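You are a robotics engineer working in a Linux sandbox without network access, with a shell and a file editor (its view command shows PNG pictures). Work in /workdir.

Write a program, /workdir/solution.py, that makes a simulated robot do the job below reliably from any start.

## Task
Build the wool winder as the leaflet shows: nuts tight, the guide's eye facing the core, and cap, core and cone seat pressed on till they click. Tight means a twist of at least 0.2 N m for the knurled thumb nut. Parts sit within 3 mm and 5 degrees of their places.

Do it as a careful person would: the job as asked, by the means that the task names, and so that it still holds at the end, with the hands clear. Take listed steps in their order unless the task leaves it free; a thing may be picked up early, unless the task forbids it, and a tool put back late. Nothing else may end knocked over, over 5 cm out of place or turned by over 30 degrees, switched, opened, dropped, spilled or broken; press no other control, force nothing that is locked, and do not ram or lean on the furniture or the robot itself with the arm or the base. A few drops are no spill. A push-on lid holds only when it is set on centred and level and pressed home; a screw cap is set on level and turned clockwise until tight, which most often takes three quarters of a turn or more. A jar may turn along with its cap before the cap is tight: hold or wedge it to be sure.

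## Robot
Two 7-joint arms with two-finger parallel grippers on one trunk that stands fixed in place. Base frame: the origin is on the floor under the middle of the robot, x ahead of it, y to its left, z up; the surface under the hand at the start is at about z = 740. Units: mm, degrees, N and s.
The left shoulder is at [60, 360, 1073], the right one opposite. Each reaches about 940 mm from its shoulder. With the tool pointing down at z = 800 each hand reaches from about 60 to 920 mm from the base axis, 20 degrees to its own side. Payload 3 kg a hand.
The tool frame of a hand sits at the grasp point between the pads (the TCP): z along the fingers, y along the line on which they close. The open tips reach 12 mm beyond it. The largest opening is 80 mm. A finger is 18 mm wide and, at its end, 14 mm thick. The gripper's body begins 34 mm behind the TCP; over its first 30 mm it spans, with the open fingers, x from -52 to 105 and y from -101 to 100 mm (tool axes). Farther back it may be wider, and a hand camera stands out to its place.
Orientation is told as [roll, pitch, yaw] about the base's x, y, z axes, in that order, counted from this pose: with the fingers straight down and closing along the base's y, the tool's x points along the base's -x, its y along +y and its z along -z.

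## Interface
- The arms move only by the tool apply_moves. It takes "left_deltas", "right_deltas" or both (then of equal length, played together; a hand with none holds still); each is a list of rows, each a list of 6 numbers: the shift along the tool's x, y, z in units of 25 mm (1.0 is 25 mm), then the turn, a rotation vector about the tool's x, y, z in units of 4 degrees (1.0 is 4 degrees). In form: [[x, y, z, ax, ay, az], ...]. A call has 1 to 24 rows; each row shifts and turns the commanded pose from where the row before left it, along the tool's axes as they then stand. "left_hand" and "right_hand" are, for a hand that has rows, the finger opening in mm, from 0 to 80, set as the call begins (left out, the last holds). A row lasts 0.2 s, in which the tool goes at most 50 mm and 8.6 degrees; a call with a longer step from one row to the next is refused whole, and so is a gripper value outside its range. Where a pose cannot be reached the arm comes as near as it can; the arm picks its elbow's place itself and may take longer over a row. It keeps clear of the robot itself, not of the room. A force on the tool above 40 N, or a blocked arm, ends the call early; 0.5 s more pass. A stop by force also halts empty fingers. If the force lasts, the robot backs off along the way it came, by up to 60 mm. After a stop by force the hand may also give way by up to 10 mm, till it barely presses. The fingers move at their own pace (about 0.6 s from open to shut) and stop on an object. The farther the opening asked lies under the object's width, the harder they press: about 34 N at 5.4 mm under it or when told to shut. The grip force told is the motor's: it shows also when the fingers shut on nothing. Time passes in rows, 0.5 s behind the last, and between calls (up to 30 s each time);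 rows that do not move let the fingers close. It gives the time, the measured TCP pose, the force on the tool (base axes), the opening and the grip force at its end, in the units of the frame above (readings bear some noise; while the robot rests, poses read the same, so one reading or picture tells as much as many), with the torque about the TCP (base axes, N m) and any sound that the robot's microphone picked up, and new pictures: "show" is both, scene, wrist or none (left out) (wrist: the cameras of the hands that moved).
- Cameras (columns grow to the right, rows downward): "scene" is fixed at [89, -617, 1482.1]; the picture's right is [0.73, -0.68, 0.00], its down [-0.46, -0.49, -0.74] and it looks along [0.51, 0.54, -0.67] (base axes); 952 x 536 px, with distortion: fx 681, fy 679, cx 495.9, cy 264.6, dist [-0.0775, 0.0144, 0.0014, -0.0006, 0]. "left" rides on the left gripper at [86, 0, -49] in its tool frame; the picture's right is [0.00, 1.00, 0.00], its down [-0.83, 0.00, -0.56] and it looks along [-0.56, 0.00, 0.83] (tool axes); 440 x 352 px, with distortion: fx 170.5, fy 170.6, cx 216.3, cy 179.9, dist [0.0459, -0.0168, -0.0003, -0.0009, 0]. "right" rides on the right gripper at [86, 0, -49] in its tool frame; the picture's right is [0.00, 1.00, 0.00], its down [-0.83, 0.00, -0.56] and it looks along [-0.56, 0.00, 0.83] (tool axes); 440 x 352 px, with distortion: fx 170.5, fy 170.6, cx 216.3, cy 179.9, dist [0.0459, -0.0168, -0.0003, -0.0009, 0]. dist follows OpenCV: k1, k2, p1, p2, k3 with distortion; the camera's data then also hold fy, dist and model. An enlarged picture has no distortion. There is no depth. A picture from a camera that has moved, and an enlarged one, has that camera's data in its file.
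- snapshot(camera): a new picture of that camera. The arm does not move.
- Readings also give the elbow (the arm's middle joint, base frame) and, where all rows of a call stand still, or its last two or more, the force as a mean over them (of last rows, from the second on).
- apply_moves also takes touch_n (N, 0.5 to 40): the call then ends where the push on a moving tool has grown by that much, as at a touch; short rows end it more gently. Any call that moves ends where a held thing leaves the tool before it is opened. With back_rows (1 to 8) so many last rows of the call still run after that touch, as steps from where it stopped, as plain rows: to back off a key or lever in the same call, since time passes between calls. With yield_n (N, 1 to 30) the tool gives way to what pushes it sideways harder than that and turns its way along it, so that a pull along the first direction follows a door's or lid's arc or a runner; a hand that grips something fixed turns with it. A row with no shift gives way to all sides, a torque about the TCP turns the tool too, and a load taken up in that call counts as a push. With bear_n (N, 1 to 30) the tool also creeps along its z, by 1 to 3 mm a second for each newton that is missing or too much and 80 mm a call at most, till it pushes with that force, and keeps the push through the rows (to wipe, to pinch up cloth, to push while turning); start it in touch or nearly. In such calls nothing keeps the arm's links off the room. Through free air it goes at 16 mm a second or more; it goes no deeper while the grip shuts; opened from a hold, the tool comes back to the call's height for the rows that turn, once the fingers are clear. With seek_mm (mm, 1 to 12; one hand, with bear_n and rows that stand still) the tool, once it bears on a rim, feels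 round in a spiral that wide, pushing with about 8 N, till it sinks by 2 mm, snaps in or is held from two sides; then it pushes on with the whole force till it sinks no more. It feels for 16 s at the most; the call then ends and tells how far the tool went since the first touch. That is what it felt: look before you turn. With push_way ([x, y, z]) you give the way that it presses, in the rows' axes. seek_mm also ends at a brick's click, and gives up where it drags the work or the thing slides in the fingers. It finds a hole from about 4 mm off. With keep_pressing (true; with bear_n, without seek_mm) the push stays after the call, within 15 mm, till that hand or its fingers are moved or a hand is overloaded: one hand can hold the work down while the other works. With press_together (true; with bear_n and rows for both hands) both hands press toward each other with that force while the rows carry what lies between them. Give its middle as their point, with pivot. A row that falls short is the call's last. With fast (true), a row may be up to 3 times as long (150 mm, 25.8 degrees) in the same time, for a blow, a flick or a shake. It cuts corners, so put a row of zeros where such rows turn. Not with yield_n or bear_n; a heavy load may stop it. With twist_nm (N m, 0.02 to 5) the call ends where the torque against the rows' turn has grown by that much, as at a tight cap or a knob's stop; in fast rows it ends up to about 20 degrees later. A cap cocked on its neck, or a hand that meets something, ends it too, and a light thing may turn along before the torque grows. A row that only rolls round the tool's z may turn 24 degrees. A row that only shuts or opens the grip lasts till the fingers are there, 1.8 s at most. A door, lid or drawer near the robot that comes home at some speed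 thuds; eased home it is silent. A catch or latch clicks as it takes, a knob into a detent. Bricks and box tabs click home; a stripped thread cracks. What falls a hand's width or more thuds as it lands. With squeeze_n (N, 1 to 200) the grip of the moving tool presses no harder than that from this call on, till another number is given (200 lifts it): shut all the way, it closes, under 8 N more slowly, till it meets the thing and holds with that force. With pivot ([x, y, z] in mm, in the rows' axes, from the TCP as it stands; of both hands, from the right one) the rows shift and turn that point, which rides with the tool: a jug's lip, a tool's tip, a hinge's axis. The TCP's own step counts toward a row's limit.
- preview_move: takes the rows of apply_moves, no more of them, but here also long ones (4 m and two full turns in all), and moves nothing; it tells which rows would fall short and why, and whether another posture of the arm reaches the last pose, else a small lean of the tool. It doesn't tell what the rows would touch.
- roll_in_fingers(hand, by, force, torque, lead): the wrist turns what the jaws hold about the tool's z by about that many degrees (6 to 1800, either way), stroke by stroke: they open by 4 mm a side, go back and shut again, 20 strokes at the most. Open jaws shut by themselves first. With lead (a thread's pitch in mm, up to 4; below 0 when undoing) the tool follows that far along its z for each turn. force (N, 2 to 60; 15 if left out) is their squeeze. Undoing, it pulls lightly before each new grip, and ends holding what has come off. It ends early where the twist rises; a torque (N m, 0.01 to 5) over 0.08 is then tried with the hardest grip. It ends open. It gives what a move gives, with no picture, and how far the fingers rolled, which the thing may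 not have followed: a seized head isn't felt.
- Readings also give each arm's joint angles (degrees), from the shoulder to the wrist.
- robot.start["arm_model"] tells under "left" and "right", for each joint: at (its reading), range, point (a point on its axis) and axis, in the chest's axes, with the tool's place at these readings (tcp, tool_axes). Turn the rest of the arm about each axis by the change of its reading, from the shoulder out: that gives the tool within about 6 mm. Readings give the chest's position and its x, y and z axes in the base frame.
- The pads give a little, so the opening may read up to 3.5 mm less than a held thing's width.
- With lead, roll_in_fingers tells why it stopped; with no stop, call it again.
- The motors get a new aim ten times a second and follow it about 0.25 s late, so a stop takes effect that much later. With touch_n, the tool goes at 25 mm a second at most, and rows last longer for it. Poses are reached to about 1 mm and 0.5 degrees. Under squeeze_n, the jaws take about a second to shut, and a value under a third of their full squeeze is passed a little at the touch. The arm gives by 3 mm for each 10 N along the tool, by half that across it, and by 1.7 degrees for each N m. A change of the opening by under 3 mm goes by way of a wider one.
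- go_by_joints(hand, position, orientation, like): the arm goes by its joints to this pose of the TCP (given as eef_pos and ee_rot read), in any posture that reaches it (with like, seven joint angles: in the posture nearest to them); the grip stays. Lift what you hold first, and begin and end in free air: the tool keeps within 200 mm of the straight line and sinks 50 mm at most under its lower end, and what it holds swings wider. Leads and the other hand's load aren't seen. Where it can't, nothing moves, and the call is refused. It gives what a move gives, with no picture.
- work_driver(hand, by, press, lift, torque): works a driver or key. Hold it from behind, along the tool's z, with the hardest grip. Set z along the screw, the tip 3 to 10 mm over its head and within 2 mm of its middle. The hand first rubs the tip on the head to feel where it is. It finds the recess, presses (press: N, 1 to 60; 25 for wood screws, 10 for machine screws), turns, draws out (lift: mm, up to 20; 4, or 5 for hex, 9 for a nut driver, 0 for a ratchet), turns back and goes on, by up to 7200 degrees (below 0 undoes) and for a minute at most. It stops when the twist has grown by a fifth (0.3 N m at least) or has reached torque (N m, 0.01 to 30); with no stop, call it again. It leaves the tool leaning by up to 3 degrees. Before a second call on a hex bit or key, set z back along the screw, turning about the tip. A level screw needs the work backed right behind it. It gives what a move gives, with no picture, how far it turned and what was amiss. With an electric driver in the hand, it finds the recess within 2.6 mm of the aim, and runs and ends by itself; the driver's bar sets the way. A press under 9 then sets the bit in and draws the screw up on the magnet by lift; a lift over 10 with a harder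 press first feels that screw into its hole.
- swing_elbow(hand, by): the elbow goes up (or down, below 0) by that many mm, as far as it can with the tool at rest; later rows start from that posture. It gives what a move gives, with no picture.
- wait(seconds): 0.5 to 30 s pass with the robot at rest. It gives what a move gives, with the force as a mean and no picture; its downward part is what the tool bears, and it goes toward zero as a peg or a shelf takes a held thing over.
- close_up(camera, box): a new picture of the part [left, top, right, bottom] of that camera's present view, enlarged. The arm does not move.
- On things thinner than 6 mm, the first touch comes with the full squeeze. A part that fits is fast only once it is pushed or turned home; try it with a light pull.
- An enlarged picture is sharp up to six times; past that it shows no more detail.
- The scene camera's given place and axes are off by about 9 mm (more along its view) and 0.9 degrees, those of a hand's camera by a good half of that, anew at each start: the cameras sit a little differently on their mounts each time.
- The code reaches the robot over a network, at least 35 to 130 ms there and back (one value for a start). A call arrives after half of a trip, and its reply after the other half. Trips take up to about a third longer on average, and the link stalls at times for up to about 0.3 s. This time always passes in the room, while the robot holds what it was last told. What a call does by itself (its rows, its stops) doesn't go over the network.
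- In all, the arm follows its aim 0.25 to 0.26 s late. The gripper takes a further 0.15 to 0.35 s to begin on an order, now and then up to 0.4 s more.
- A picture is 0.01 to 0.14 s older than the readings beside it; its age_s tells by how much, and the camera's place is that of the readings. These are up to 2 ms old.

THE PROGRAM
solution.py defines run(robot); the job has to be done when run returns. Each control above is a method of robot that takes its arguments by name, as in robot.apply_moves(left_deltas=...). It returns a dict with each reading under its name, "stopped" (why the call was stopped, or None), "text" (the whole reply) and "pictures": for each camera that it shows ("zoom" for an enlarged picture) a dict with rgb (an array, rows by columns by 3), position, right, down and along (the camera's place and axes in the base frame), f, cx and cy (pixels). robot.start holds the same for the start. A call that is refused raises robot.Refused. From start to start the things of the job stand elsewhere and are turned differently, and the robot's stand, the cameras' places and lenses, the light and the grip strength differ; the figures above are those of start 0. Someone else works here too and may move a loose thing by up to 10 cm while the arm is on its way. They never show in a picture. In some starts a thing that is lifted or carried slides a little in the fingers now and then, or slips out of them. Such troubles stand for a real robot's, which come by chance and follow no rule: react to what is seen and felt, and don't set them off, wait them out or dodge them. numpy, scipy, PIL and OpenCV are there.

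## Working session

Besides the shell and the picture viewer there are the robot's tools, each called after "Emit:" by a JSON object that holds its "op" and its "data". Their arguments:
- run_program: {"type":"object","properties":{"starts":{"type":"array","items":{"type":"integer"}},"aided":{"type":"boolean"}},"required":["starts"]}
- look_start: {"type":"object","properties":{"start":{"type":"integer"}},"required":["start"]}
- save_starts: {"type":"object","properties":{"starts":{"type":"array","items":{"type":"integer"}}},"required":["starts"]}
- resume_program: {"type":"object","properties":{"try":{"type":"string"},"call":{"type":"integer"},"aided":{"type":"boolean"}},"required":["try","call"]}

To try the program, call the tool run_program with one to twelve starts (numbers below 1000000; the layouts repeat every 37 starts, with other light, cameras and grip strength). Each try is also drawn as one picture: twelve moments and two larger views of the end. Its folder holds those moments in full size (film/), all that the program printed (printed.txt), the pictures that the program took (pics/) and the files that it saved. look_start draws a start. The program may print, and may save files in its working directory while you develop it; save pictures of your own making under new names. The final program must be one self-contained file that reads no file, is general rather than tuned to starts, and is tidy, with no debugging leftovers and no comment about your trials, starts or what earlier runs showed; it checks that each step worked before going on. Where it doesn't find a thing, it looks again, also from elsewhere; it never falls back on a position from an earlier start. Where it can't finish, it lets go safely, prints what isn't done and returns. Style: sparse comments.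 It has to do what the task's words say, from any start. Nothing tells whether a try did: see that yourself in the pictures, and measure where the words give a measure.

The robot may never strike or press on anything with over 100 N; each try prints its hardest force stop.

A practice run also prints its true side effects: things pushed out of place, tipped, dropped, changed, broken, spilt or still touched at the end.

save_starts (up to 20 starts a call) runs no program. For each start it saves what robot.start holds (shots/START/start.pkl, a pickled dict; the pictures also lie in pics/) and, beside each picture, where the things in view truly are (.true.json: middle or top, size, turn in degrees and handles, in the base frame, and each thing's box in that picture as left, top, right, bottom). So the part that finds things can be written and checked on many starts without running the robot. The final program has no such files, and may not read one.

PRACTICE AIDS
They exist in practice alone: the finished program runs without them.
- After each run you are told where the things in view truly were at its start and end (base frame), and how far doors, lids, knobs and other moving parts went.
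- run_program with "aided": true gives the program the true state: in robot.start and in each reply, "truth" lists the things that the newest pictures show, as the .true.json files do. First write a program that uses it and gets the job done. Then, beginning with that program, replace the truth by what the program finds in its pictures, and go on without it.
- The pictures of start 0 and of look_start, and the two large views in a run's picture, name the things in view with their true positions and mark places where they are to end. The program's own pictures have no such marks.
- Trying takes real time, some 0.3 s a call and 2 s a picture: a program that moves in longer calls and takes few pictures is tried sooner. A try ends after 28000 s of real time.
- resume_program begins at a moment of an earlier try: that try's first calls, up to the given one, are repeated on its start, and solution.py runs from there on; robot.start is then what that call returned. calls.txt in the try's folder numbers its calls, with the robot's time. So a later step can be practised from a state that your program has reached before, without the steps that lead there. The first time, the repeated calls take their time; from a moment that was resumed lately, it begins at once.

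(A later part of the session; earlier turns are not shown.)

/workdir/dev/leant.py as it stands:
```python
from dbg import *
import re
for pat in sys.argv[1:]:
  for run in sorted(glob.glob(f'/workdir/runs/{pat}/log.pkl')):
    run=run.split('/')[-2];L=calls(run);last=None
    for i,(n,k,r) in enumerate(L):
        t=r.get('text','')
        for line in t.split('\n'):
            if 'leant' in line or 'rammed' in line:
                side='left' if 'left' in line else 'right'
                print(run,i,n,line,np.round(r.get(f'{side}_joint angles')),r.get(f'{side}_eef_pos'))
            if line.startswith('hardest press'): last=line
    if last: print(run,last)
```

```bash
cd /workdir/dev && export OMP_NUM_THREADS=1 OPENBLAS_NUM_THREADS=1; python leant.py '034*' 2>&1 | tail -30; cat stops.py | head -30; cat tr.sh; for r in ../runs/034_*; do echo == $r; ./tr.sh $(basename $r) 12 | cut -c1-200; done
```

```text
from dbg import *
for run in sys.argv[1:]:
    L=calls(run);print(run)
    for n,(name,k,r) in enumerate(L):
        s=r.get('stopped') or ''
        if name=='apply_moves' and s and 'as much as' not in s and 'sank and bears' not in s and 'twist' not in s and 'torque' not in s:
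            side='left' if 'left_deltas' in k else 'right'
            print('  ',n,{a:b for a,b in k.items() if 'deltas' not in a},L[n-1][2].get(side+'_eef_pos'),r[side+'_eef_pos'],r[side+'_contact_force'],r[side+'_gripper_width'],s[:330])
#!/bin/bash
# tr.sh run [max]: the troubles of a run in short
grep -E "DROP|TROUBLE|search|study|comb|drag|set down|meeting|settled" /workdir/runs/$1/notes.txt | grep -v purpose | sed -E 's/ \(\(left.*//; s/TROUBLE Trouble//; s/ [0-9]+s\]/]/; s/ +/ /g; s/\((thumb nut|tension disc|axle cap|spacer|tension spring|crank|core|platter|yarn guide|cone seat|yellow gear) (-?[0-9.]+)\)/\2/g; s/(\.[0-9])[0-9]/\1/g; s/clock.*//' | awk '{k=$0; sub(/^\[[0-9]+\] /,"",k); if (k ~ /^search/) {printf "s%s ", $NF} else print $0}' | cut -c1-140 | head -${2:-30}
== ../runs/034_start151
[36] study (0.7) [613.2 -21.4 773.4] [0.2 0.1 0.9]
[42] TROUBLE Slipped('the white gear left the fingers')
s0 [122] settled 0.3 
[263] TROUBLE Slipped('the crank left the fingers')
s0 [271] study (0.6) [641.2 7.6 763.4] [-0.7 0.6 0.0]
[280] meeting [ 570. -100. 804.6] [ 0.2 -0.7 -0.6] [-0.1 -0.6 0.7] [ 514.1 -172.1 843.8] [ 0.2 0.7 -0.6] [-0.6 -0.3 -0.6] 1
[295] set down crank [ 419.7 -220.0 764.9]
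[302] study (0.8) [ 419.9 -220.0 763.6] [-0.3 -0.2 0.9]
[331] ('the crank did not go on')
[336] set down crank [419.9 219.5 763.1 ]
[342] study (0.7) [420.3 221.7 763.7] [-0.1 0.3 0.9]
[349] TROUBLE Slipped('the crank left the fingers')
== ../runs/034_start387
[35] study (0.8) [ 832.7 -344.7 763.7] [-0.3 -0.2 0.9]
[119] settled -1.1 
[280] meeting [ 500. -100. 904.1] [-0.0 0.9 -0.1] [-0.8 0.0 0.5] [499.2 28.8 903.2] [-0.0 -0.9 -0.1] [-0.0 0.1 -0.9] 0
== ../runs/034_start394
[35] study (0.7) [ 594.7 -177.3 763.3] [ 0.3 -0.0 0.9]
[75] study () None None
[75] ('the orange gear could not be taken')
s0 [132] settled 0.1 
[141] study (0.8 0.5) [731.9 140.9 748.0] [-0. -0.0 1. ]
[294] meeting [500. 100. 904.4] [ 0. 0.9 -0.1] [-1. 0. -0.] [500.2 228.7 903.1] [ 0. -0.9 -0.1] [ 0. 0.1 -0.9] 1
[333] TROUBLE Slipped('the core left the fingers')
s0 
== ../runs/034_start396
[35] study (0.7) [ 742.1 -152.7 764.0] [-0.2 0.2 0.9]
[77] study () None None
[77] ('the orange gear could not be taken')
s0 [131] settled 0.4 
[213] set down thumb nut [420.5 219.4 748.6]
[299] study (0.5) [740.5 -19.6 760.5] [ 0.0 -0.0 1. ]
[308] meeting [500. 0. 903.6] [-0.0 0.9 -0.1] [-0.8 -0.1 -0.5] [501.3 125.9 903.7] [-0.0 -0.9 -0.1] [-0.1 0.1 -0.9] 1
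[404] ('the tension spring did not go on')
[410] set down tension spring [831.0 -0.5 750.4 ]
== ../runs/034_start410
[36] study (0.7) [613.2 -21.2 773.2] [0.2 0.1 0.9]
[118] settled -0.4 
[127] study (0.8 0.5) [739.9 72.7 747.6] [ 0.0 -0.0 1. ]
[281] meeting [ 500. -100. 904.4] [ 0.0 0.9 -0.1] [-0.8 0.1 0.5] [500.0 26.1 903.6 ] [ 0.0 -0.9 -0.1] [ 0.1 0.1 -0.9] 1
== ../runs/034_start427
[35] study (0.7) [ 808.4 -448.3 763.6 ] [-0.3 -0.0 0.9]
[117] settled 0.0 
[281] meeting [ 500. -100. 904.6] [-0.0 0.9 -0.1] [-1. -0.0 -0.0] [501.7 25.4 903.9] [-0.0 -0.9 -0.1] [-0.2 0.1 -0.9] 0
== ../runs/034_start429
[35] study (0.7) [ 507.1 -339.1 763.4] [-0.1 0.3 0.9]
[118] settled 0.5 
[278] meeting [ 570. -100. 903.3] [-0.0 0.9 -0.1] [-0.4 0.1 0.9] [569.3 27.0 903.5 ] [-0.0 -0.9 -0.1] [-0.1 0.1 -0.9] 0
[355] study (0.1 0.3 0.6) [ 736.8 -322.5 758.3] [-0.0 -0.0 1. ]
[382] study () None None
[382] ('the thumb nut could not be taken')
s0 
== ../runs/034_start430
[35] study (0.7) [ 512.4 -465.4 763.4] [0.0 0.3 0.9]
[76] study () None None
[76] ('the orange gear could not be taken')
s0 [130] settled 0.3 
[142] study (0.8 0.5) [409.7 15.9 748.1] [0. 0.0 1. ]
[297] meeting [ 430. -100. 904.2] [-0.0 0.9 -0.1] [-0.8 0.0 0.5] [429.8 27.0 903.2] [-0.0 -0.9 -0.1] [-0.0 0.1 -0.9] 0
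== ../runs/034_start432
[35] study (0.7) [ 617.6 -333.4 763.4] [-0.3 -0.1 0.9]
[119] settled -1.3 
[279] meeting [430. 100. 903.5] [-0.0 0.9 -0.1] [-0.8 0.0 0.5] [429.1 225.8 903.2] [-0.0 -0.9 -0.1] [-0.0 0.1 -0.9] 1
[351] set down yarn guide [ 419.3 -118.8 798.5 ]
[362] study (0.0 0.9) [ 882.6 -199.6 744.4] [-0.0 -0.0 1. ]
[379] set down tension disc [ 400.4 -239.8 744.8]
== ../runs/034_start467
[35] study (0.7) [ 511.7 -466.5 763.0] [0.0 0.3 0.9]
[113] settled 0.5 
[271] meeting [ 500. -100. 904.3] [-0.0 0.9 -0.1] [-0.3 -0.1 -0.9] [499.8 26.5 903.4] [-0.0 -0.9 -0.1] [-0.1 0.1 -0.9] 0
== ../runs/034_start60
[35] study (0.7) [ 511.6 -465.9 763.4] [0.0 0.3 0.9]
[114] settled -0.6 
[126] study (0.8 0.5) [409.4 15.9 748.1] [-0.0 0. 1. ]
[313] meeting [ 430. -100. 904.4] [-0.0 0.9 -0.1] [-0.8 0.0 0.5] [429.9 28.1 903.2] [-0.0 -0.9 -0.1] [-0.0 0.1 -0.9] 0
== ../runs/034_start62
[35] study (0.6) [ 616.4 -334.3 763.3 ] [-0.3 -0.1 0.9]
[122] settled 0.1 
[285] meeting [ 430. -100. 905.4] [-0.0 0.9 -0.1] [ 0.1 -0.1 -0.9] [429.3 25.8 907.6 ] [-0.0 -0.9 -0.1] [-0.3 0.1 -0.9] 1
[362] set down yarn guide [ 420.2 -119.4 798.2]
[373] study (0.1 0.7) [ 880.9 -200.6 744.5] [-0. -0. 1.]
[388] set down tension disc [439.0 -39.5 744.7]
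[426] ('the arm met something at the thumb nut')
```

View /workdir/runs/034_start151/film.png

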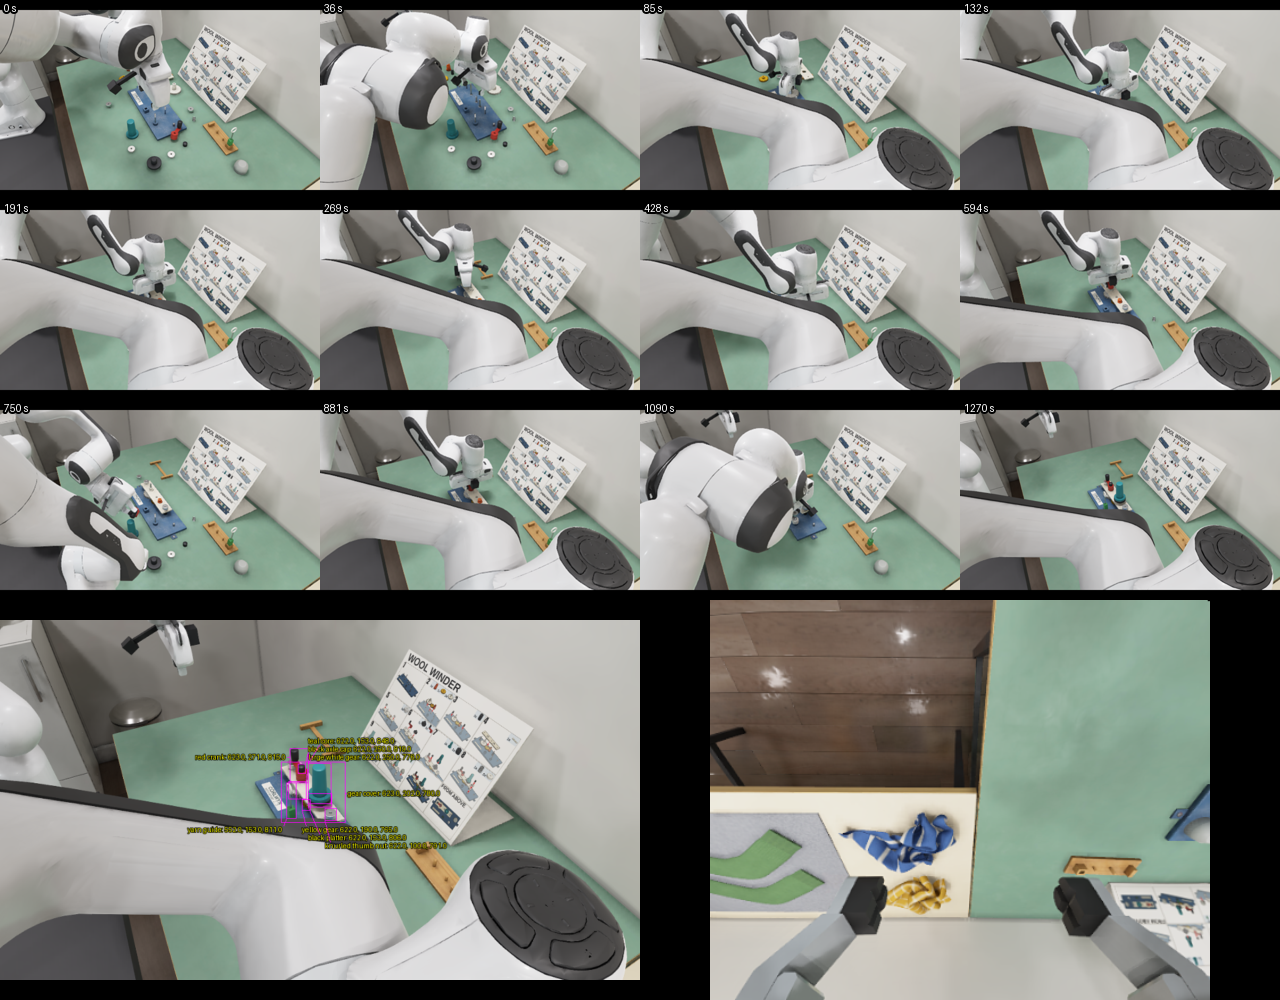

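```bash
cd /workdir/dev && export OMP_NUM_THREADS=1 OPENBLAS_NUM_THREADS=1; python stops.py 034_start151 034_start62 | cut -c1-420 | head -40; ./tr.sh 034_start151 60 | tail -22; python final.py; wc final_sol.py
```

```text
034_start151
   42 {} [745.5, 238.2, 773.8] [673.3, 213.8, 852.4] [-1.4, 0.3, 1.0] 0.0 stopped in row 8 (left hand): the held thing left the tool; the commanded pose is now the measured one
   263 {} [596.6, -34.6, 770.9] [622.6, 158.3, 842.2] [0.4, 0.8, 0.0] 0.0 stopped in row 11 (left hand): the held thing left the tool; the commanded pose is now the measured one
   349 {} [429.6, 203.8, 765.5] [621.6, 181.1, 851.9] [-1.0, 0.6, 0.5] 0.0 stopped in row 10 (left hand): the held thing left the tool; the commanded pose is now the measured one
   373 {} [409.3, -5.7, 855.2] [411.9, -4.3, 871.8] [0.6, -0.1, -0.8] 40.7 stopped in row 2 (right hand): the force on the tool passed its limit at 40 N (the readings are from after the stop) (hand on the other arm); the commanded pose is now the measured one
   374 {} [429.5, -1.1, 897.3] [429.9, 2.3, 928.3] [-0.8, 1.9, 1.3] 18.5 stopped in row 2 (right hand): the force on the tool passed its limit at 40 N (the readings are from after the stop); the commanded pose is now the measured one
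034_start62
s0 [271] study (0.6) [641.2 7.6 763.4] [-0.7 0.6 0.0]
[280] meeting [ 570. -100. 804.6] [ 0.2 -0.7 -0.6] [-0.1 -0.6 0.7] [ 514.1 -172.1 843.8] [ 0.2 0.7 -0.6] [-0.6 -0.3 -0.6] 1
[295] set down crank [ 419.7 -220.0 764.9]
[302] study (0.8) [ 419.9 -220.0 763.6] [-0.3 -0.2 0.9]
[331] ('the crank did not go on')
[336] set down crank [419.9 219.5 763.1 ]
[342] study (0.7) [420.3 221.7 763.7] [-0.1 0.3 0.9]
[349] TROUBLE Slipped('the crank left the fingers')
s0 [356] study (0.6) [570.5 207.3 764.7] [0.4 0.8 0.0]
[364] meeting [430. 0. 897.6] [ 0.4 -0.7 -0.3] [-0.6 -0.6 0.4] [393.0 -31.9 870.1] [ 0.4 0.7 -0.3] [0.2 0.3 0.9] 0
[372] ('the fingers did not get the crank')
[373] TROUBLE Blocked('the right arm did not get through')
[383] set down crank [572.8 206.9 764.5]
[389] study (0.7) [571.0 207.3 764.8] [0.4 0.8 0.0]
[396] meeting [430. 0. 898.1] [ 0.4 -0.7 -0.3] [-0.6 -0.6 0.4] [393.7 -30.6 870.1] [ 0.4 0.7 -0.3] [0.2 0.3 0.9] 0
[402] ('the arm met something at the crank')
[410] set down crank [572.1 207.9 762.1]
[416] study (0.6) [569.9 209.0 764.9] [0.5 0.8 0.0]
[423] meeting [430. 0. 898.0] [ 0.4 -0.7 -0.3] [-0.6 -0.6 0.4] [393.6 -32.4 870.1] [ 0.4 0.7 -0.3] [0.2 0.3 0.9] 0
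[439] set down crank [380.3 159.9 763.7]
[448] study (0.7) [381.8 159.3 764.0] [-0.4 0.0 0.9]
[471] meeting [ 500. -100. 904.0] [ 0.0 0.9 -0.1] [-0.8 0.1 0.5] [499.3 27.4 903.6 ] [ 0.0 -0.9 -0.1] [ 0.1 0.1 -0.9] 1
unused def press 2259
unused def screw 2295
unused var spent 867
2405 lines
  2404  14225 122291 final_sol.py
```

```bash
cd /workdir/dev && cat m_geo.py m_models.py
```

```text
import contextlib
import copy
import functools
import itertools
from collections import namedtuple

import cv2
import numpy as np
from scipy import ndimage
from scipy.spatial import ConvexHull
from scipy.spatial.transform import Rotation

UP = np.array([0.0, 0.0, 1.0])
TOOL_DOWN = np.diag([-1.0, 1.0, -1.0])


# ---------------------------------------------------------------- geometry

def norm(v):
    return float(np.sqrt(np.dot(v, v)))


def unit(v):
    v = np.asarray(v, float)
    return v / np.sqrt((v * v).sum(-1, keepdims=True) + 1e-18)


def turn(vector):
    """Rotation matrix of a rotation vector in degrees."""
    return cv2.Rodrigues(np.radians(np.asarray(vector, float)))[0]


def turn_of(R):
    return np.degrees(Rotation.from_matrix(R).as_rotvec())


def rot_z(angle):
    return turn([0, 0, angle])


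def by_first(entry):
    return entry[0]


def wrap(angle):
    return (angle + 180) % 360 - 180


def heading(v):
    return float(np.degrees(np.arctan2(v[1], v[0])))


def angle_between(a, b):
    return float(np.degrees(np.arccos(np.clip(unit(a) @ unit(b), -1, 1))))


def swing(a, b):
    """The least rotation that takes direction a to direction b."""
    axis = np.cross(a, b)
    if norm(axis) < 1e-9:
        axis = np.cross(a, [0.6, 0.8, 0.1])
    return turn(unit(axis) * angle_between(a, b))


class Pose:
    def __init__(self, p=(0, 0, 0), R=None):
        self.p = np.array(p, float)
        self.R = np.eye(3) if R is None else np.array(R, float)

    def __matmul__(self, other):
        return Pose(self(other.p), self.R @ other.R)

    def __call__(self, points):
        return np.asarray(points, float) @ self.R.T + self.p

    @property
    def inv(self):
        return Pose(-self.R.T @ self.p, self.R.T)

    @property
    def axis(self):
        return self.R[:, 2]

    @property
    def yaw(self):
        return heading(self.R[:, 0])

    def shifted(self, d):
        return Pose(self.p + d, self.R)

    def raised(self, dz):
        return self.shifted(UP * dz)

    def turned(self, vector, about=None):
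        about = self.p if about is None else about
        Q = turn(vector)
        return Pose(about + Q @ (self.p - about), Q @ self.R)


def polygon(radius, sides, at=(0, 0), phase=0.0):
    a = np.radians(phase) + np.arange(sides) * 2 * np.pi / sides
    return np.c_[at[0] + radius * np.cos(a), at[1] + radius * np.sin(a)]


def rectangle(x0, x1, y0, y1):
    return np.array([[x0, y0], [x1, y0], [x1, y1], [x0, y1]], float)


def at_height(xy, z):
    return np.c_[xy, np.full(len(xy), float(z))]


def patch(a, b, c, d, step):
    across = np.linspace(0, 1, int(max(norm(b - a), norm(d - c)) / step) + 2)[:, None]
    along = np.linspace(0, 1, int(max(norm(c - a), norm(d - b)) / step) + 2)[:, None, None]
    return ((a + across * (b - a)) * (1 - along) + (c + across * (d - c)) * along).reshape(-1, 3)


def thinned(points, cell):
    return points[np.unique(np.round(points / cell) @ [1, 1e4, 1e8], return_index=True)[1]]


class Shape:
    """A body of convex pieces, with the edges that a camera sees on it."""

    def __init__(self):
        self.points, self.tangents, self.cones, self.pieces = [], [], [], []
        self.wire = self.underside = None

    def line(self, a, b, n):
        a, b = np.array(a, float), np.array(b, float)
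        self.points.append(a + np.outer((np.arange(n) + 0.5) / n, b - a))
        self.tangents.append(np.tile(unit(b - a), (n, 1)))
        return self

    def outline(self, xy, z, n=6):
        corners = at_height(xy, z)
        for a, b in zip(corners, np.roll(corners, -1, 0)):
            self.line(a, b, n)
        return self

    def ring(self, r, z, at=(0, 0), n=36):
        self.points.append(at_height(polygon(r, n, at), z))
        self.tangents.append(at_height(polygon(1, n, phase=90), 0))
        return self

    def solid(self, xy, z0, z1):
        self.pieces.append(np.r_[at_height(xy, z0), at_height(xy, z1)])
        return self

    def prism(self, xy, z0, z1, n=6):
        self.outline(xy, z1, n).outline(xy, z0, n)
        for x, y in xy:
            self.line((x, y, z0), (x, y, z1), max(2, n // 2))
        return self.solid(xy, z0, z1)

    def cone(self, r0, z0, r1, z1, at=(0, 0), n=8):
        self.cones += [(r0, z0, r1, z1, *at, (k // 2 + 0.5) / n) for k in range(2 * n)]
        self.pieces.append(np.r_[at_height(polygon(r0, 20, at), z0), at_height(polygon(r1, 20, at), z1)])
        return self

    def drum(self, r, z0, z1, at=(0, 0), n=36):
        return self.ring(r, z0, at, n).ring(r, z1, at, n).cone(r, z0, r, z1, at, max(3, n // 5))

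    def hoop(self, radius, thickness, z):
        """An upright ring of round wire."""
        spokes, section = np.insert(polygon(1, 24), 1, 0, 1), polygon(0.45 * thickness, 6)
        self.wire = UP * z + radius * spokes, np.cross(spokes, [0, 1, 0]), thickness / 2
        cuts = [UP * z + np.outer(radius + section[:, 0], spoke) + np.outer(section[:, 1], [0, 1, 0])
                for spoke in spokes[::2]]
        self.pieces += [np.r_[cuts[k - 1], cut] for k, cut in enumerate(cuts)]
        return self

    def fixed_edges(self):
        return np.vstack(self.points), np.vstack(self.tangents)

    def edges(self, eye):
        """Points on the edges and on the outlines seen from the eye, and their tangents."""
        if not self.cones:
            return self.fixed_edges
        r0, z0, r1, z1, x, y, share = np.array(self.cones).T
        reach = r0 + (r1 - r0) * (eye[2] - z0) / (z1 - z0)
        spread = np.arccos(np.clip(reach / np.maximum(np.hypot(eye[0] - x, eye[1] - y), 1e-6), -1, 1))
        a = np.arctan2(eye[1] - y, eye[0] - x) + spread * np.resize([1, -1], len(x))
        low = np.stack([x + r0 * np.cos(a), y + r0 * np.sin(a), z0], 1)
        along = np.stack([(r1 - r0) * np.cos(a), (r1 - r0) * np.sin(a), z1 - z0], 1)
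        tangents = unit(along) * (np.sin(spread) > 1e-3)[:, None]
        edges = [self.fixed_edges, (low + share[:, None] * along, tangents)]
        if self.underside and eye[2] < 0:
            edges.append(self.underside.fixed_edges)
        if self.wire:
            middle, tangents, r = self.wire
            edges += [(middle + side * unit(np.cross(tangents, eye - middle)), tangents) for side in (r, -r)]
        return tuple(map(np.vstack, zip(*edges)))

    def faces(self):
        """The planes of all pieces, and where each piece's planes begin."""
        planes = [np.unique(ConvexHull(piece).equations.round(3), axis=0) for piece in self.pieces]
        return np.vstack(planes).astype(np.float32), np.cumsum([0] + [len(p) for p in planes])

    def balls(self):
        centres = np.array([piece.mean(0) for piece in self.pieces])
        return centres, np.array([np.linalg.norm(p - c, axis=1).max() for p, c in zip(self.pieces, centres)])

    def corners(self):
        return np.vstack(self.pieces)

    def hides(self, points, eye, slack=0.25):
        hidden = np.zeros(len(points), bool)
        if not len(points) or not self.pieces:
            return hidden
        (planes, starts), (centres, radii) = self.faces, self.balls
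        sight = points - eye
        toward = unit(sight) @ (centres - eye).T
        crossed = (toward ** 2 > ((centres - eye) ** 2).sum(1) - radii ** 2).any(0)
        far = planes[:, :3] @ eye + planes[:, 3] + slack
        scaled, sight = (planes[:, :3] / -far[:, None]).astype(np.float32), sight.T.astype(np.float32)
        for i in np.flatnonzero(crossed):
            w, front = scaled[starts[i]:starts[i + 1]] @ sight, far[starts[i]:starts[i + 1]] > 0
            hidden |= w[front].min(0, initial=1e9) > w[~front].max(0, initial=1)
        return hidden

    def distance(self, points):
        """A lower bound of each point's distance from the body."""
        planes, starts = self.faces
        d = planes[:, :3] @ points.T.astype(np.float32) + planes[:, 3:]
        return np.min([d[a:b].max(0) for a, b in zip(starts, starts[1:])], 0)

    def cloud(self, step):
        """Points on the surface, about a step apart."""
        points = []
        for piece in self.pieces:
            low, high = np.split(piece, 2)
            for a, b, c, d in zip(low, np.roll(low, -1, 0), high, np.roll(high, -1, 0)):
                for face in ((a, b, c, d), (a, b, low.mean(0), low.mean(0)), (c, d, high.mean(0), high.mean(0))):
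                    points.append(patch(*face, step))
        return thinned(np.vstack(points), 0.6 * step)


# ---------------------------------------------------------------- the winder's parts

TABLE = 740.0
PLATE = 12.0
STUD_1, AXLE_A, AXLE_B, AXLE_C, STUD_2 = (-55, 0), (0, 0), (60.7, 0), (97.3, 0), (151.2, 0)
PEG, TENSION_STUD, SOCKET = (231.6, 0), (186.3, -65.3), (97.3, -70.3)
BASE_OUTLINE = rectangle(-84.1, 265.8, -94.8, 44.3)
COVER_OUTLINE = rectangle(-70.3, 166.4, -26.1, 26.1)
LABEL = rectangle(-58.9, 45.6, -84.5, -62.1)

# where the fingers can close: a line from z0 to z1, the width there and the ways to close
Hold = namedtuple('Hold', 'z0 z1 width at turns', defaults=((0, 0), tuple(range(0, 360, 15))))


class Kind:
    def __init__(self, name, shape, colours='', holds=(), count=1, period=0, tone=(0, 9), flips=False,
                 clarity=1.0, step=3.5, patch=None):
        self.name, self.shape, self.holds, self.count = name, shape, holds, count
        self.colours, self.trim = (names.split() for names in colours.partition('+')[::2])
        self.period, self.tone, self.flips, self.clarity = period, tone, flips, clarity
        self.round, self.patch = period < 180, patch or shape
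        self.corners, self.cloud = shape.corners, shape.cloud(step)
        self.middle = (self.corners.min(0) + self.corners.max(0)) / 2
        self.radius = np.linalg.norm(self.corners - self.middle, axis=1).max()
        self.height = self.corners[:, 2].max()
        sides = np.sort(np.ptp(self.corners, axis=0))
        self.areas = 0.6 * sides[0] * sides[1], sides[1] * sides[2]

    def resting(self, R, level=TABLE):
        return Pose([0, 0, level - (self.corners @ R[2]).min()], R)

    def mass(self):
        weights = [ConvexHull(piece).volume for piece in self.shape.pieces]
        return np.average([piece.mean(0) for piece in self.shape.pieces], 0, weights)

    def rests(self):
        """The ways in which it can lie on a flat surface, the usual one first."""
        hull, mass = ConvexHull(self.corners), self.mass
        ups = []
        for face, corners in zip(hull.equations, self.corners[hull.simplices]):
            foot = mass - face[:3] * (face[:3] @ mass + face[3])
            share = np.linalg.lstsq(np.r_[corners.T, [[1, 1, 1]]], np.r_[foot, 1], rcond=None)[0]
            up = np.array([np.hypot(*face[:2]), 0, -face[2]]) if self.round else -face[:3]
            if share.min() > -0.12 and all(angle_between(up, other) > 9 for other in ups):
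                ups.append(up)
        return [swing(up, UP) for up in sorted(ups, key=lambda up: -up[2]) if not (self.flips and up[2] < -0.5)]


def tube(radius, height, bore):
    return Shape().drum(radius, 0, height).ring(bore, height, n=24)


def gear(teeth, tip, hub, hexagon):
    shape = Shape().solid(polygon(tip - 2, 24), 0, 10)
    shape.underside = Shape().ring(4.05, 0, n=24)
    for k, (face, z) in itertools.product(range(teeth), ((shape, 10), (shape.underside, 0))):
        Q = rot_z(360 * k / teeth)
        for side in (1, -1):
            face.line(Q @ [tip - 3.2, side * 1.58, z], Q @ [tip - 0.3, side * 0.83, z], 2)
        face.line(Q @ [tip, -0.83, z], Q @ [tip, 0.83, z], 1)
    if hexagon:
        return shape.drum(hub, 10, 32).prism(polygon(9.35, 6, phase=30), 32, 44).ring(4.05, 44, n=24)
    return shape.drum(hub, 10, 22).ring(4.05, 22, n=24)


def spring_shape():
    shape = tube(6.55, 17.6, 4.7)
    for k in range(5):
        shape.ring(6.55, 1.6 + 3.2 * k, n=18)
    return shape


def cover_shape():
    shape = Shape().prism(COVER_OUTLINE, 0, 6, 30)
    for at, r in ((STUD_1, 3.47), (AXLE_A, 11.57), (AXLE_B, 4.44), (AXLE_C, 11.57), (STUD_2, 3.47)):
        shape.ring(r, 6, at, 24)
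    return shape


def crank_shape():
    knob = (44.3, 0)
    shape = tube(14.42, 23.9, 4.3).prism(rectangle(12, 51.6, -7.5, 7.5), 17.5, 23.2, 12)
    shape.cone(5.6, 23.2, 10, 32, knob, 3).cone(10, 32, 10, 56.1, knob)
    return shape.cone(10, 56.1, 8, 57.5, knob, 2).ring(8, 57.5, knob, 24)


def guide_shape():
    shape = Shape().prism(rectangle(-7.45, 7.45, -7.45, 7.45), 18.7, 47.3, 12).cone(2.4, 47.3, 2.4, 90, n=24)
    return shape.prism(rectangle(-4.9, 4.9, -4.9, 4.9), 0, 18.7, 10).hoop(10.85, 5.4, 103.5)


def fittings_shape():
    shape = Shape().outline(LABEL, PLATE - 0.3, 20).solid(LABEL, PLATE - 1, PLATE - 0.6)
    for at, r, top in ((STUD_1, 3, 59.1), (AXLE_A, 4, 79.7), (AXLE_B, 4, 45.6), (AXLE_C, 4, 55.6),
                       (STUD_2, 3, 59.1), (PEG, 5, 25.2), (TENSION_STUD, 3, 75.1)):
        shape.cone(r, PLATE, r, top - 0.4, at, 12).ring(r - 1.15, top, at, 14)
    for at in (AXLE_A, AXLE_B, AXLE_C):
        shape.ring(6.85, 13.6, at, 20).solid(polygon(6.85, 10, at), PLATE, 13.4)
    shape.drum(10.9, PLATE, 23.7, TENSION_STUD).prism(rectangle(-11, 11, -11, 11) + SOCKET, PLATE, 29.6)
    shape.outline(rectangle(-5.35, 5.35, -5.35, 5.35) + SOCKET, 29.6)
    for x in (-96, 278):
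        shape.solid(rectangle(x - 12, x + 12, -39, -11), 0, 8).solid(polygon(5.5, 8, (x, -25)), 8, 12)
    return shape


def rack_shape():
    shape = Shape().prism(rectangle(-30.1, 30.1, -20.3, 147), 0, 7, 20).prism(rectangle(-11, 11, -11, 11), 7, 25)
    shape.drum(2.4, 7, 20, (0, 39), 12).drum(3.65, 7, 28, (0, 80.5), 12)
    return shape.prism(rectangle(-14, 14, 121, 130.5), 7, 24)


def stand_shape():
    shape = Shape().solid(rectangle(-28, 132, -5, 5), 0, 14)
    return shape.solid(rectangle(-34.5, -21.5, -35, 35), 0, 14).solid(rectangle(125.5, 138.5, -35, 35), 0, 14)


def leaflet_shape():
    shape = Shape()
    shape.pieces.append(np.r_[at_height(rectangle(-212, 212, -2, 200), 0),
                              at_height(rectangle(-212, 212, 130, 200), 275)])
    return shape


BLACK, GREY, WHITE = (0, 0.62), (0.35, 1.6), (0.7, 9)
WHITE_GEAR = Kind('white gear', gear(36, 37.85, 11, True), 'plain', [Hold(11, 32, 22), Hold(0, 10, 75.5)], period=60,
                  tone=WHITE)
YELLOW_GEAR = Kind('yellow gear', gear(24, 25.8, 9, False), 'yellow', [Hold(11, 22, 18), Hold(0, 10, 51)],
                   period=15)
ORANGE_GEAR = Kind('orange gear', gear(12, 13.8, 11, True), 'red wood', [Hold(11, 32, 22), Hold(0, 10, 27)], period=60)
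SPACER = Kind('spacer', tube(8, 25, 3.45), 'plain', [Hold(0, 25, 16)], 2, tone=BLACK, flips=True)
COVER = Kind('gear cover', cover_shape(), 'plain', [Hold(0, 6, 52.2, (u, 0), (0, 180)) for u in (48, 36, 60, 24, 76)],
             period=360, tone=WHITE, flips=True, step=5)
NUT = Kind('thumb nut', Shape().cone(7.6, 0, 7.6, 5.2, n=3).ring(7.6, 0).ring(3.1, 0, n=24).drum(13.35, 5.2, 16.2)
           .ring(3.3, 16.2, n=24), 'plain', [Hold(5.2, 16.2, 26.5)], 3, tone=GREY)
CRANK = Kind('crank', crank_shape(), 'red + plain', [Hold(0, 24, 29), Hold(32, 56, 20, (44.3, 0))], period=360)
PLATTER = Kind('platter', Shape().drum(14.25, 0, 12.5).drum(26.9, 12.5, 20.85).drum(11.45, 20.85, 38.6)
               .cone(11.45, 38.6, 9.25, 41.3, n=2).ring(9.25, 41.3), 'plain',
               [Hold(22, 38.6, 23), Hold(0, 12, 28.5), Hold(12.5, 20.85, 54)], tone=BLACK)
CAP = Kind('axle cap', Shape().drum(8.95, 0, 13).cone(8.95, 13, 5, 16, n=3).ring(5, 16, n=24).ring(8.95, 8.8)
           .ring(4, 0, n=24), 'plain', [Hold(0, 13, 18)], tone=BLACK)
CORE = Kind('core', Shape().drum(26, 0, 7.9).drum(16.9, 7.9, 20.1).cone(16.9, 20.1, 14.45, 80.4, n=20)
            .ring(14.45, 80.4).cone(14.45, 80.4, 12, 82, n=1), 'teal',
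            [Hold(55, 80, 30), Hold(9, 40, 33.5), Hold(0, 7.9, 52)])
DISC = Kind('tension disc', Shape().solid(polygon(6, 12), 0, 9.05).drum(14, 1.2, 7.85).ring(3.55, 9.1, n=24),
            'plain', [Hold(1.2, 7.85, 28)], 2, tone=WHITE, flips=True)
SPRING = Kind('tension spring', spring_shape(), 'plain', [Hold(0, 17.6, 13)], tone=GREY, flips=True,
              clarity=0.7)
CONE = Kind('cone seat', Shape().drum(25, 0, 15.2).cone(25, 15.2, 23, 26.4, n=5).cone(23, 26.4, 14.45, 35.75, n=5)
            .ring(14.45, 35.75), 'plain', [Hold(0, 18, 50)], tone=GREY, clarity=0.8)
GUIDE = Kind('yarn guide', guide_shape(), 'green + plain',
             [Hold(91, 116, 5.4, (0, 0), (0, 180)), Hold(19, 47, 15, (0, 0), (0, 90, 180, 270))], period=180,
             patch=Shape().solid(rectangle(-7.45, 7.45, -7.45, 7.45), 18.7, 47.3))
SOCKET_RIM = Kind('socket', Shape().outline(polygon(9.75, 6, phase=30), 0, 14).solid(polygon(14, 6), 1, 2), period=60)
FITTINGS = fittings_shape()
BASE = Kind('base', fittings_shape().outline(BASE_OUTLINE, PLATE - 0.8, 60).solid(BASE_OUTLINE, 0, PLATE - 0.6),
            'blue', period=360, step=4)
RACK = Kind('rack', rack_shape(), 'wood', period=360, step=5)
STAND = Kind('stand', stand_shape(), 'wood', period=360, step=5)
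LEAFLET = Kind('leaflet', leaflet_shape(), 'plain blue teal green red yellow wood', period=360, step=5)
WALL = Kind('wall', Shape().solid(rectangle(-950, 950, 200, 215), 699, 700), step=5)
PARTS = (WHITE_GEAR, YELLOW_GEAR, ORANGE_GEAR, SPACER, COVER, NUT, CRANK, PLATTER, CAP, CORE, DISC, SPRING, CONE,
         GUIDE)
ROUND_PLAIN = (SPACER, NUT, PLATTER, CAP, DISC, SPRING, CONE)


def alikes(kind):
    return next((group for group in ((NUT, DISC), (SPACER, CAP, SPRING)) if kind in group), (kind,))


class Seat:
    """A part's place on the base: its height there, and the height at which it first meets the work."""

    def __init__(self, kind, at, height, entry, finish=None, drop=0.0):
        self.kind, self.at, self.height, self.entry, self.finish, self.drop = kind, at, height, entry, finish, drop
        self.thing, self.done = None, False

    def covers(self, other):
        under_cover = other.at[1] == 0 and other.at != PEG
        return self.height > other.height and (self.at == other.at or other.height <= 37 <= self.height
                                               and under_cover and self.at[1] == 0)


def leaflet_steps():
    return [Seat(WHITE_GEAR, AXLE_A, 14, 79.7), Seat(YELLOW_GEAR, AXLE_B, 14, 45.6),
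            Seat(ORANGE_GEAR, AXLE_C, 14, 55.6),
            Seat(SPACER, STUD_1, 12, 59.1), Seat(SPACER, STUD_2, 12, 59.1), Seat(COVER, AXLE_A, 37, 79.7),
            Seat(NUT, STUD_1, 43, 59.1, 'screw'), Seat(NUT, STUD_2, 43, 59.1, 'screw'),
            Seat(CRANK, AXLE_A, 46, 79.7), Seat(PLATTER, AXLE_C, 46, 58),
            Seat(CAP, AXLE_A, 70.5, 79.7, 'press'), Seat(CORE, AXLE_C, 67, 87.3, 'press'),
            Seat(DISC, TENSION_STUD, 24, 75.1, drop=6.5), Seat(DISC, TENSION_STUD, 33, 75.1),
            Seat(SPRING, TENSION_STUD, 42, 75.1), Seat(NUT, TENSION_STUD, 59.6, 75.1, 'screw'),
            Seat(CONE, PEG, 12, 25.2, 'press'), Seat(GUIDE, SOCKET, 12, 29.6)]


# the gear whose turn decides how a part must be turned, and the part's step: a tooth or a side of the hexagon
KEYED = {YELLOW_GEAR: (WHITE_GEAR, 15), ORANGE_GEAR: (YELLOW_GEAR, 30), CRANK: (WHITE_GEAR, 60),
         PLATTER: (ORANGE_GEAR, 60)}
TOOTH = {WHITE_GEAR: 10, YELLOW_GEAR: 15, ORANGE_GEAR: 30}
```

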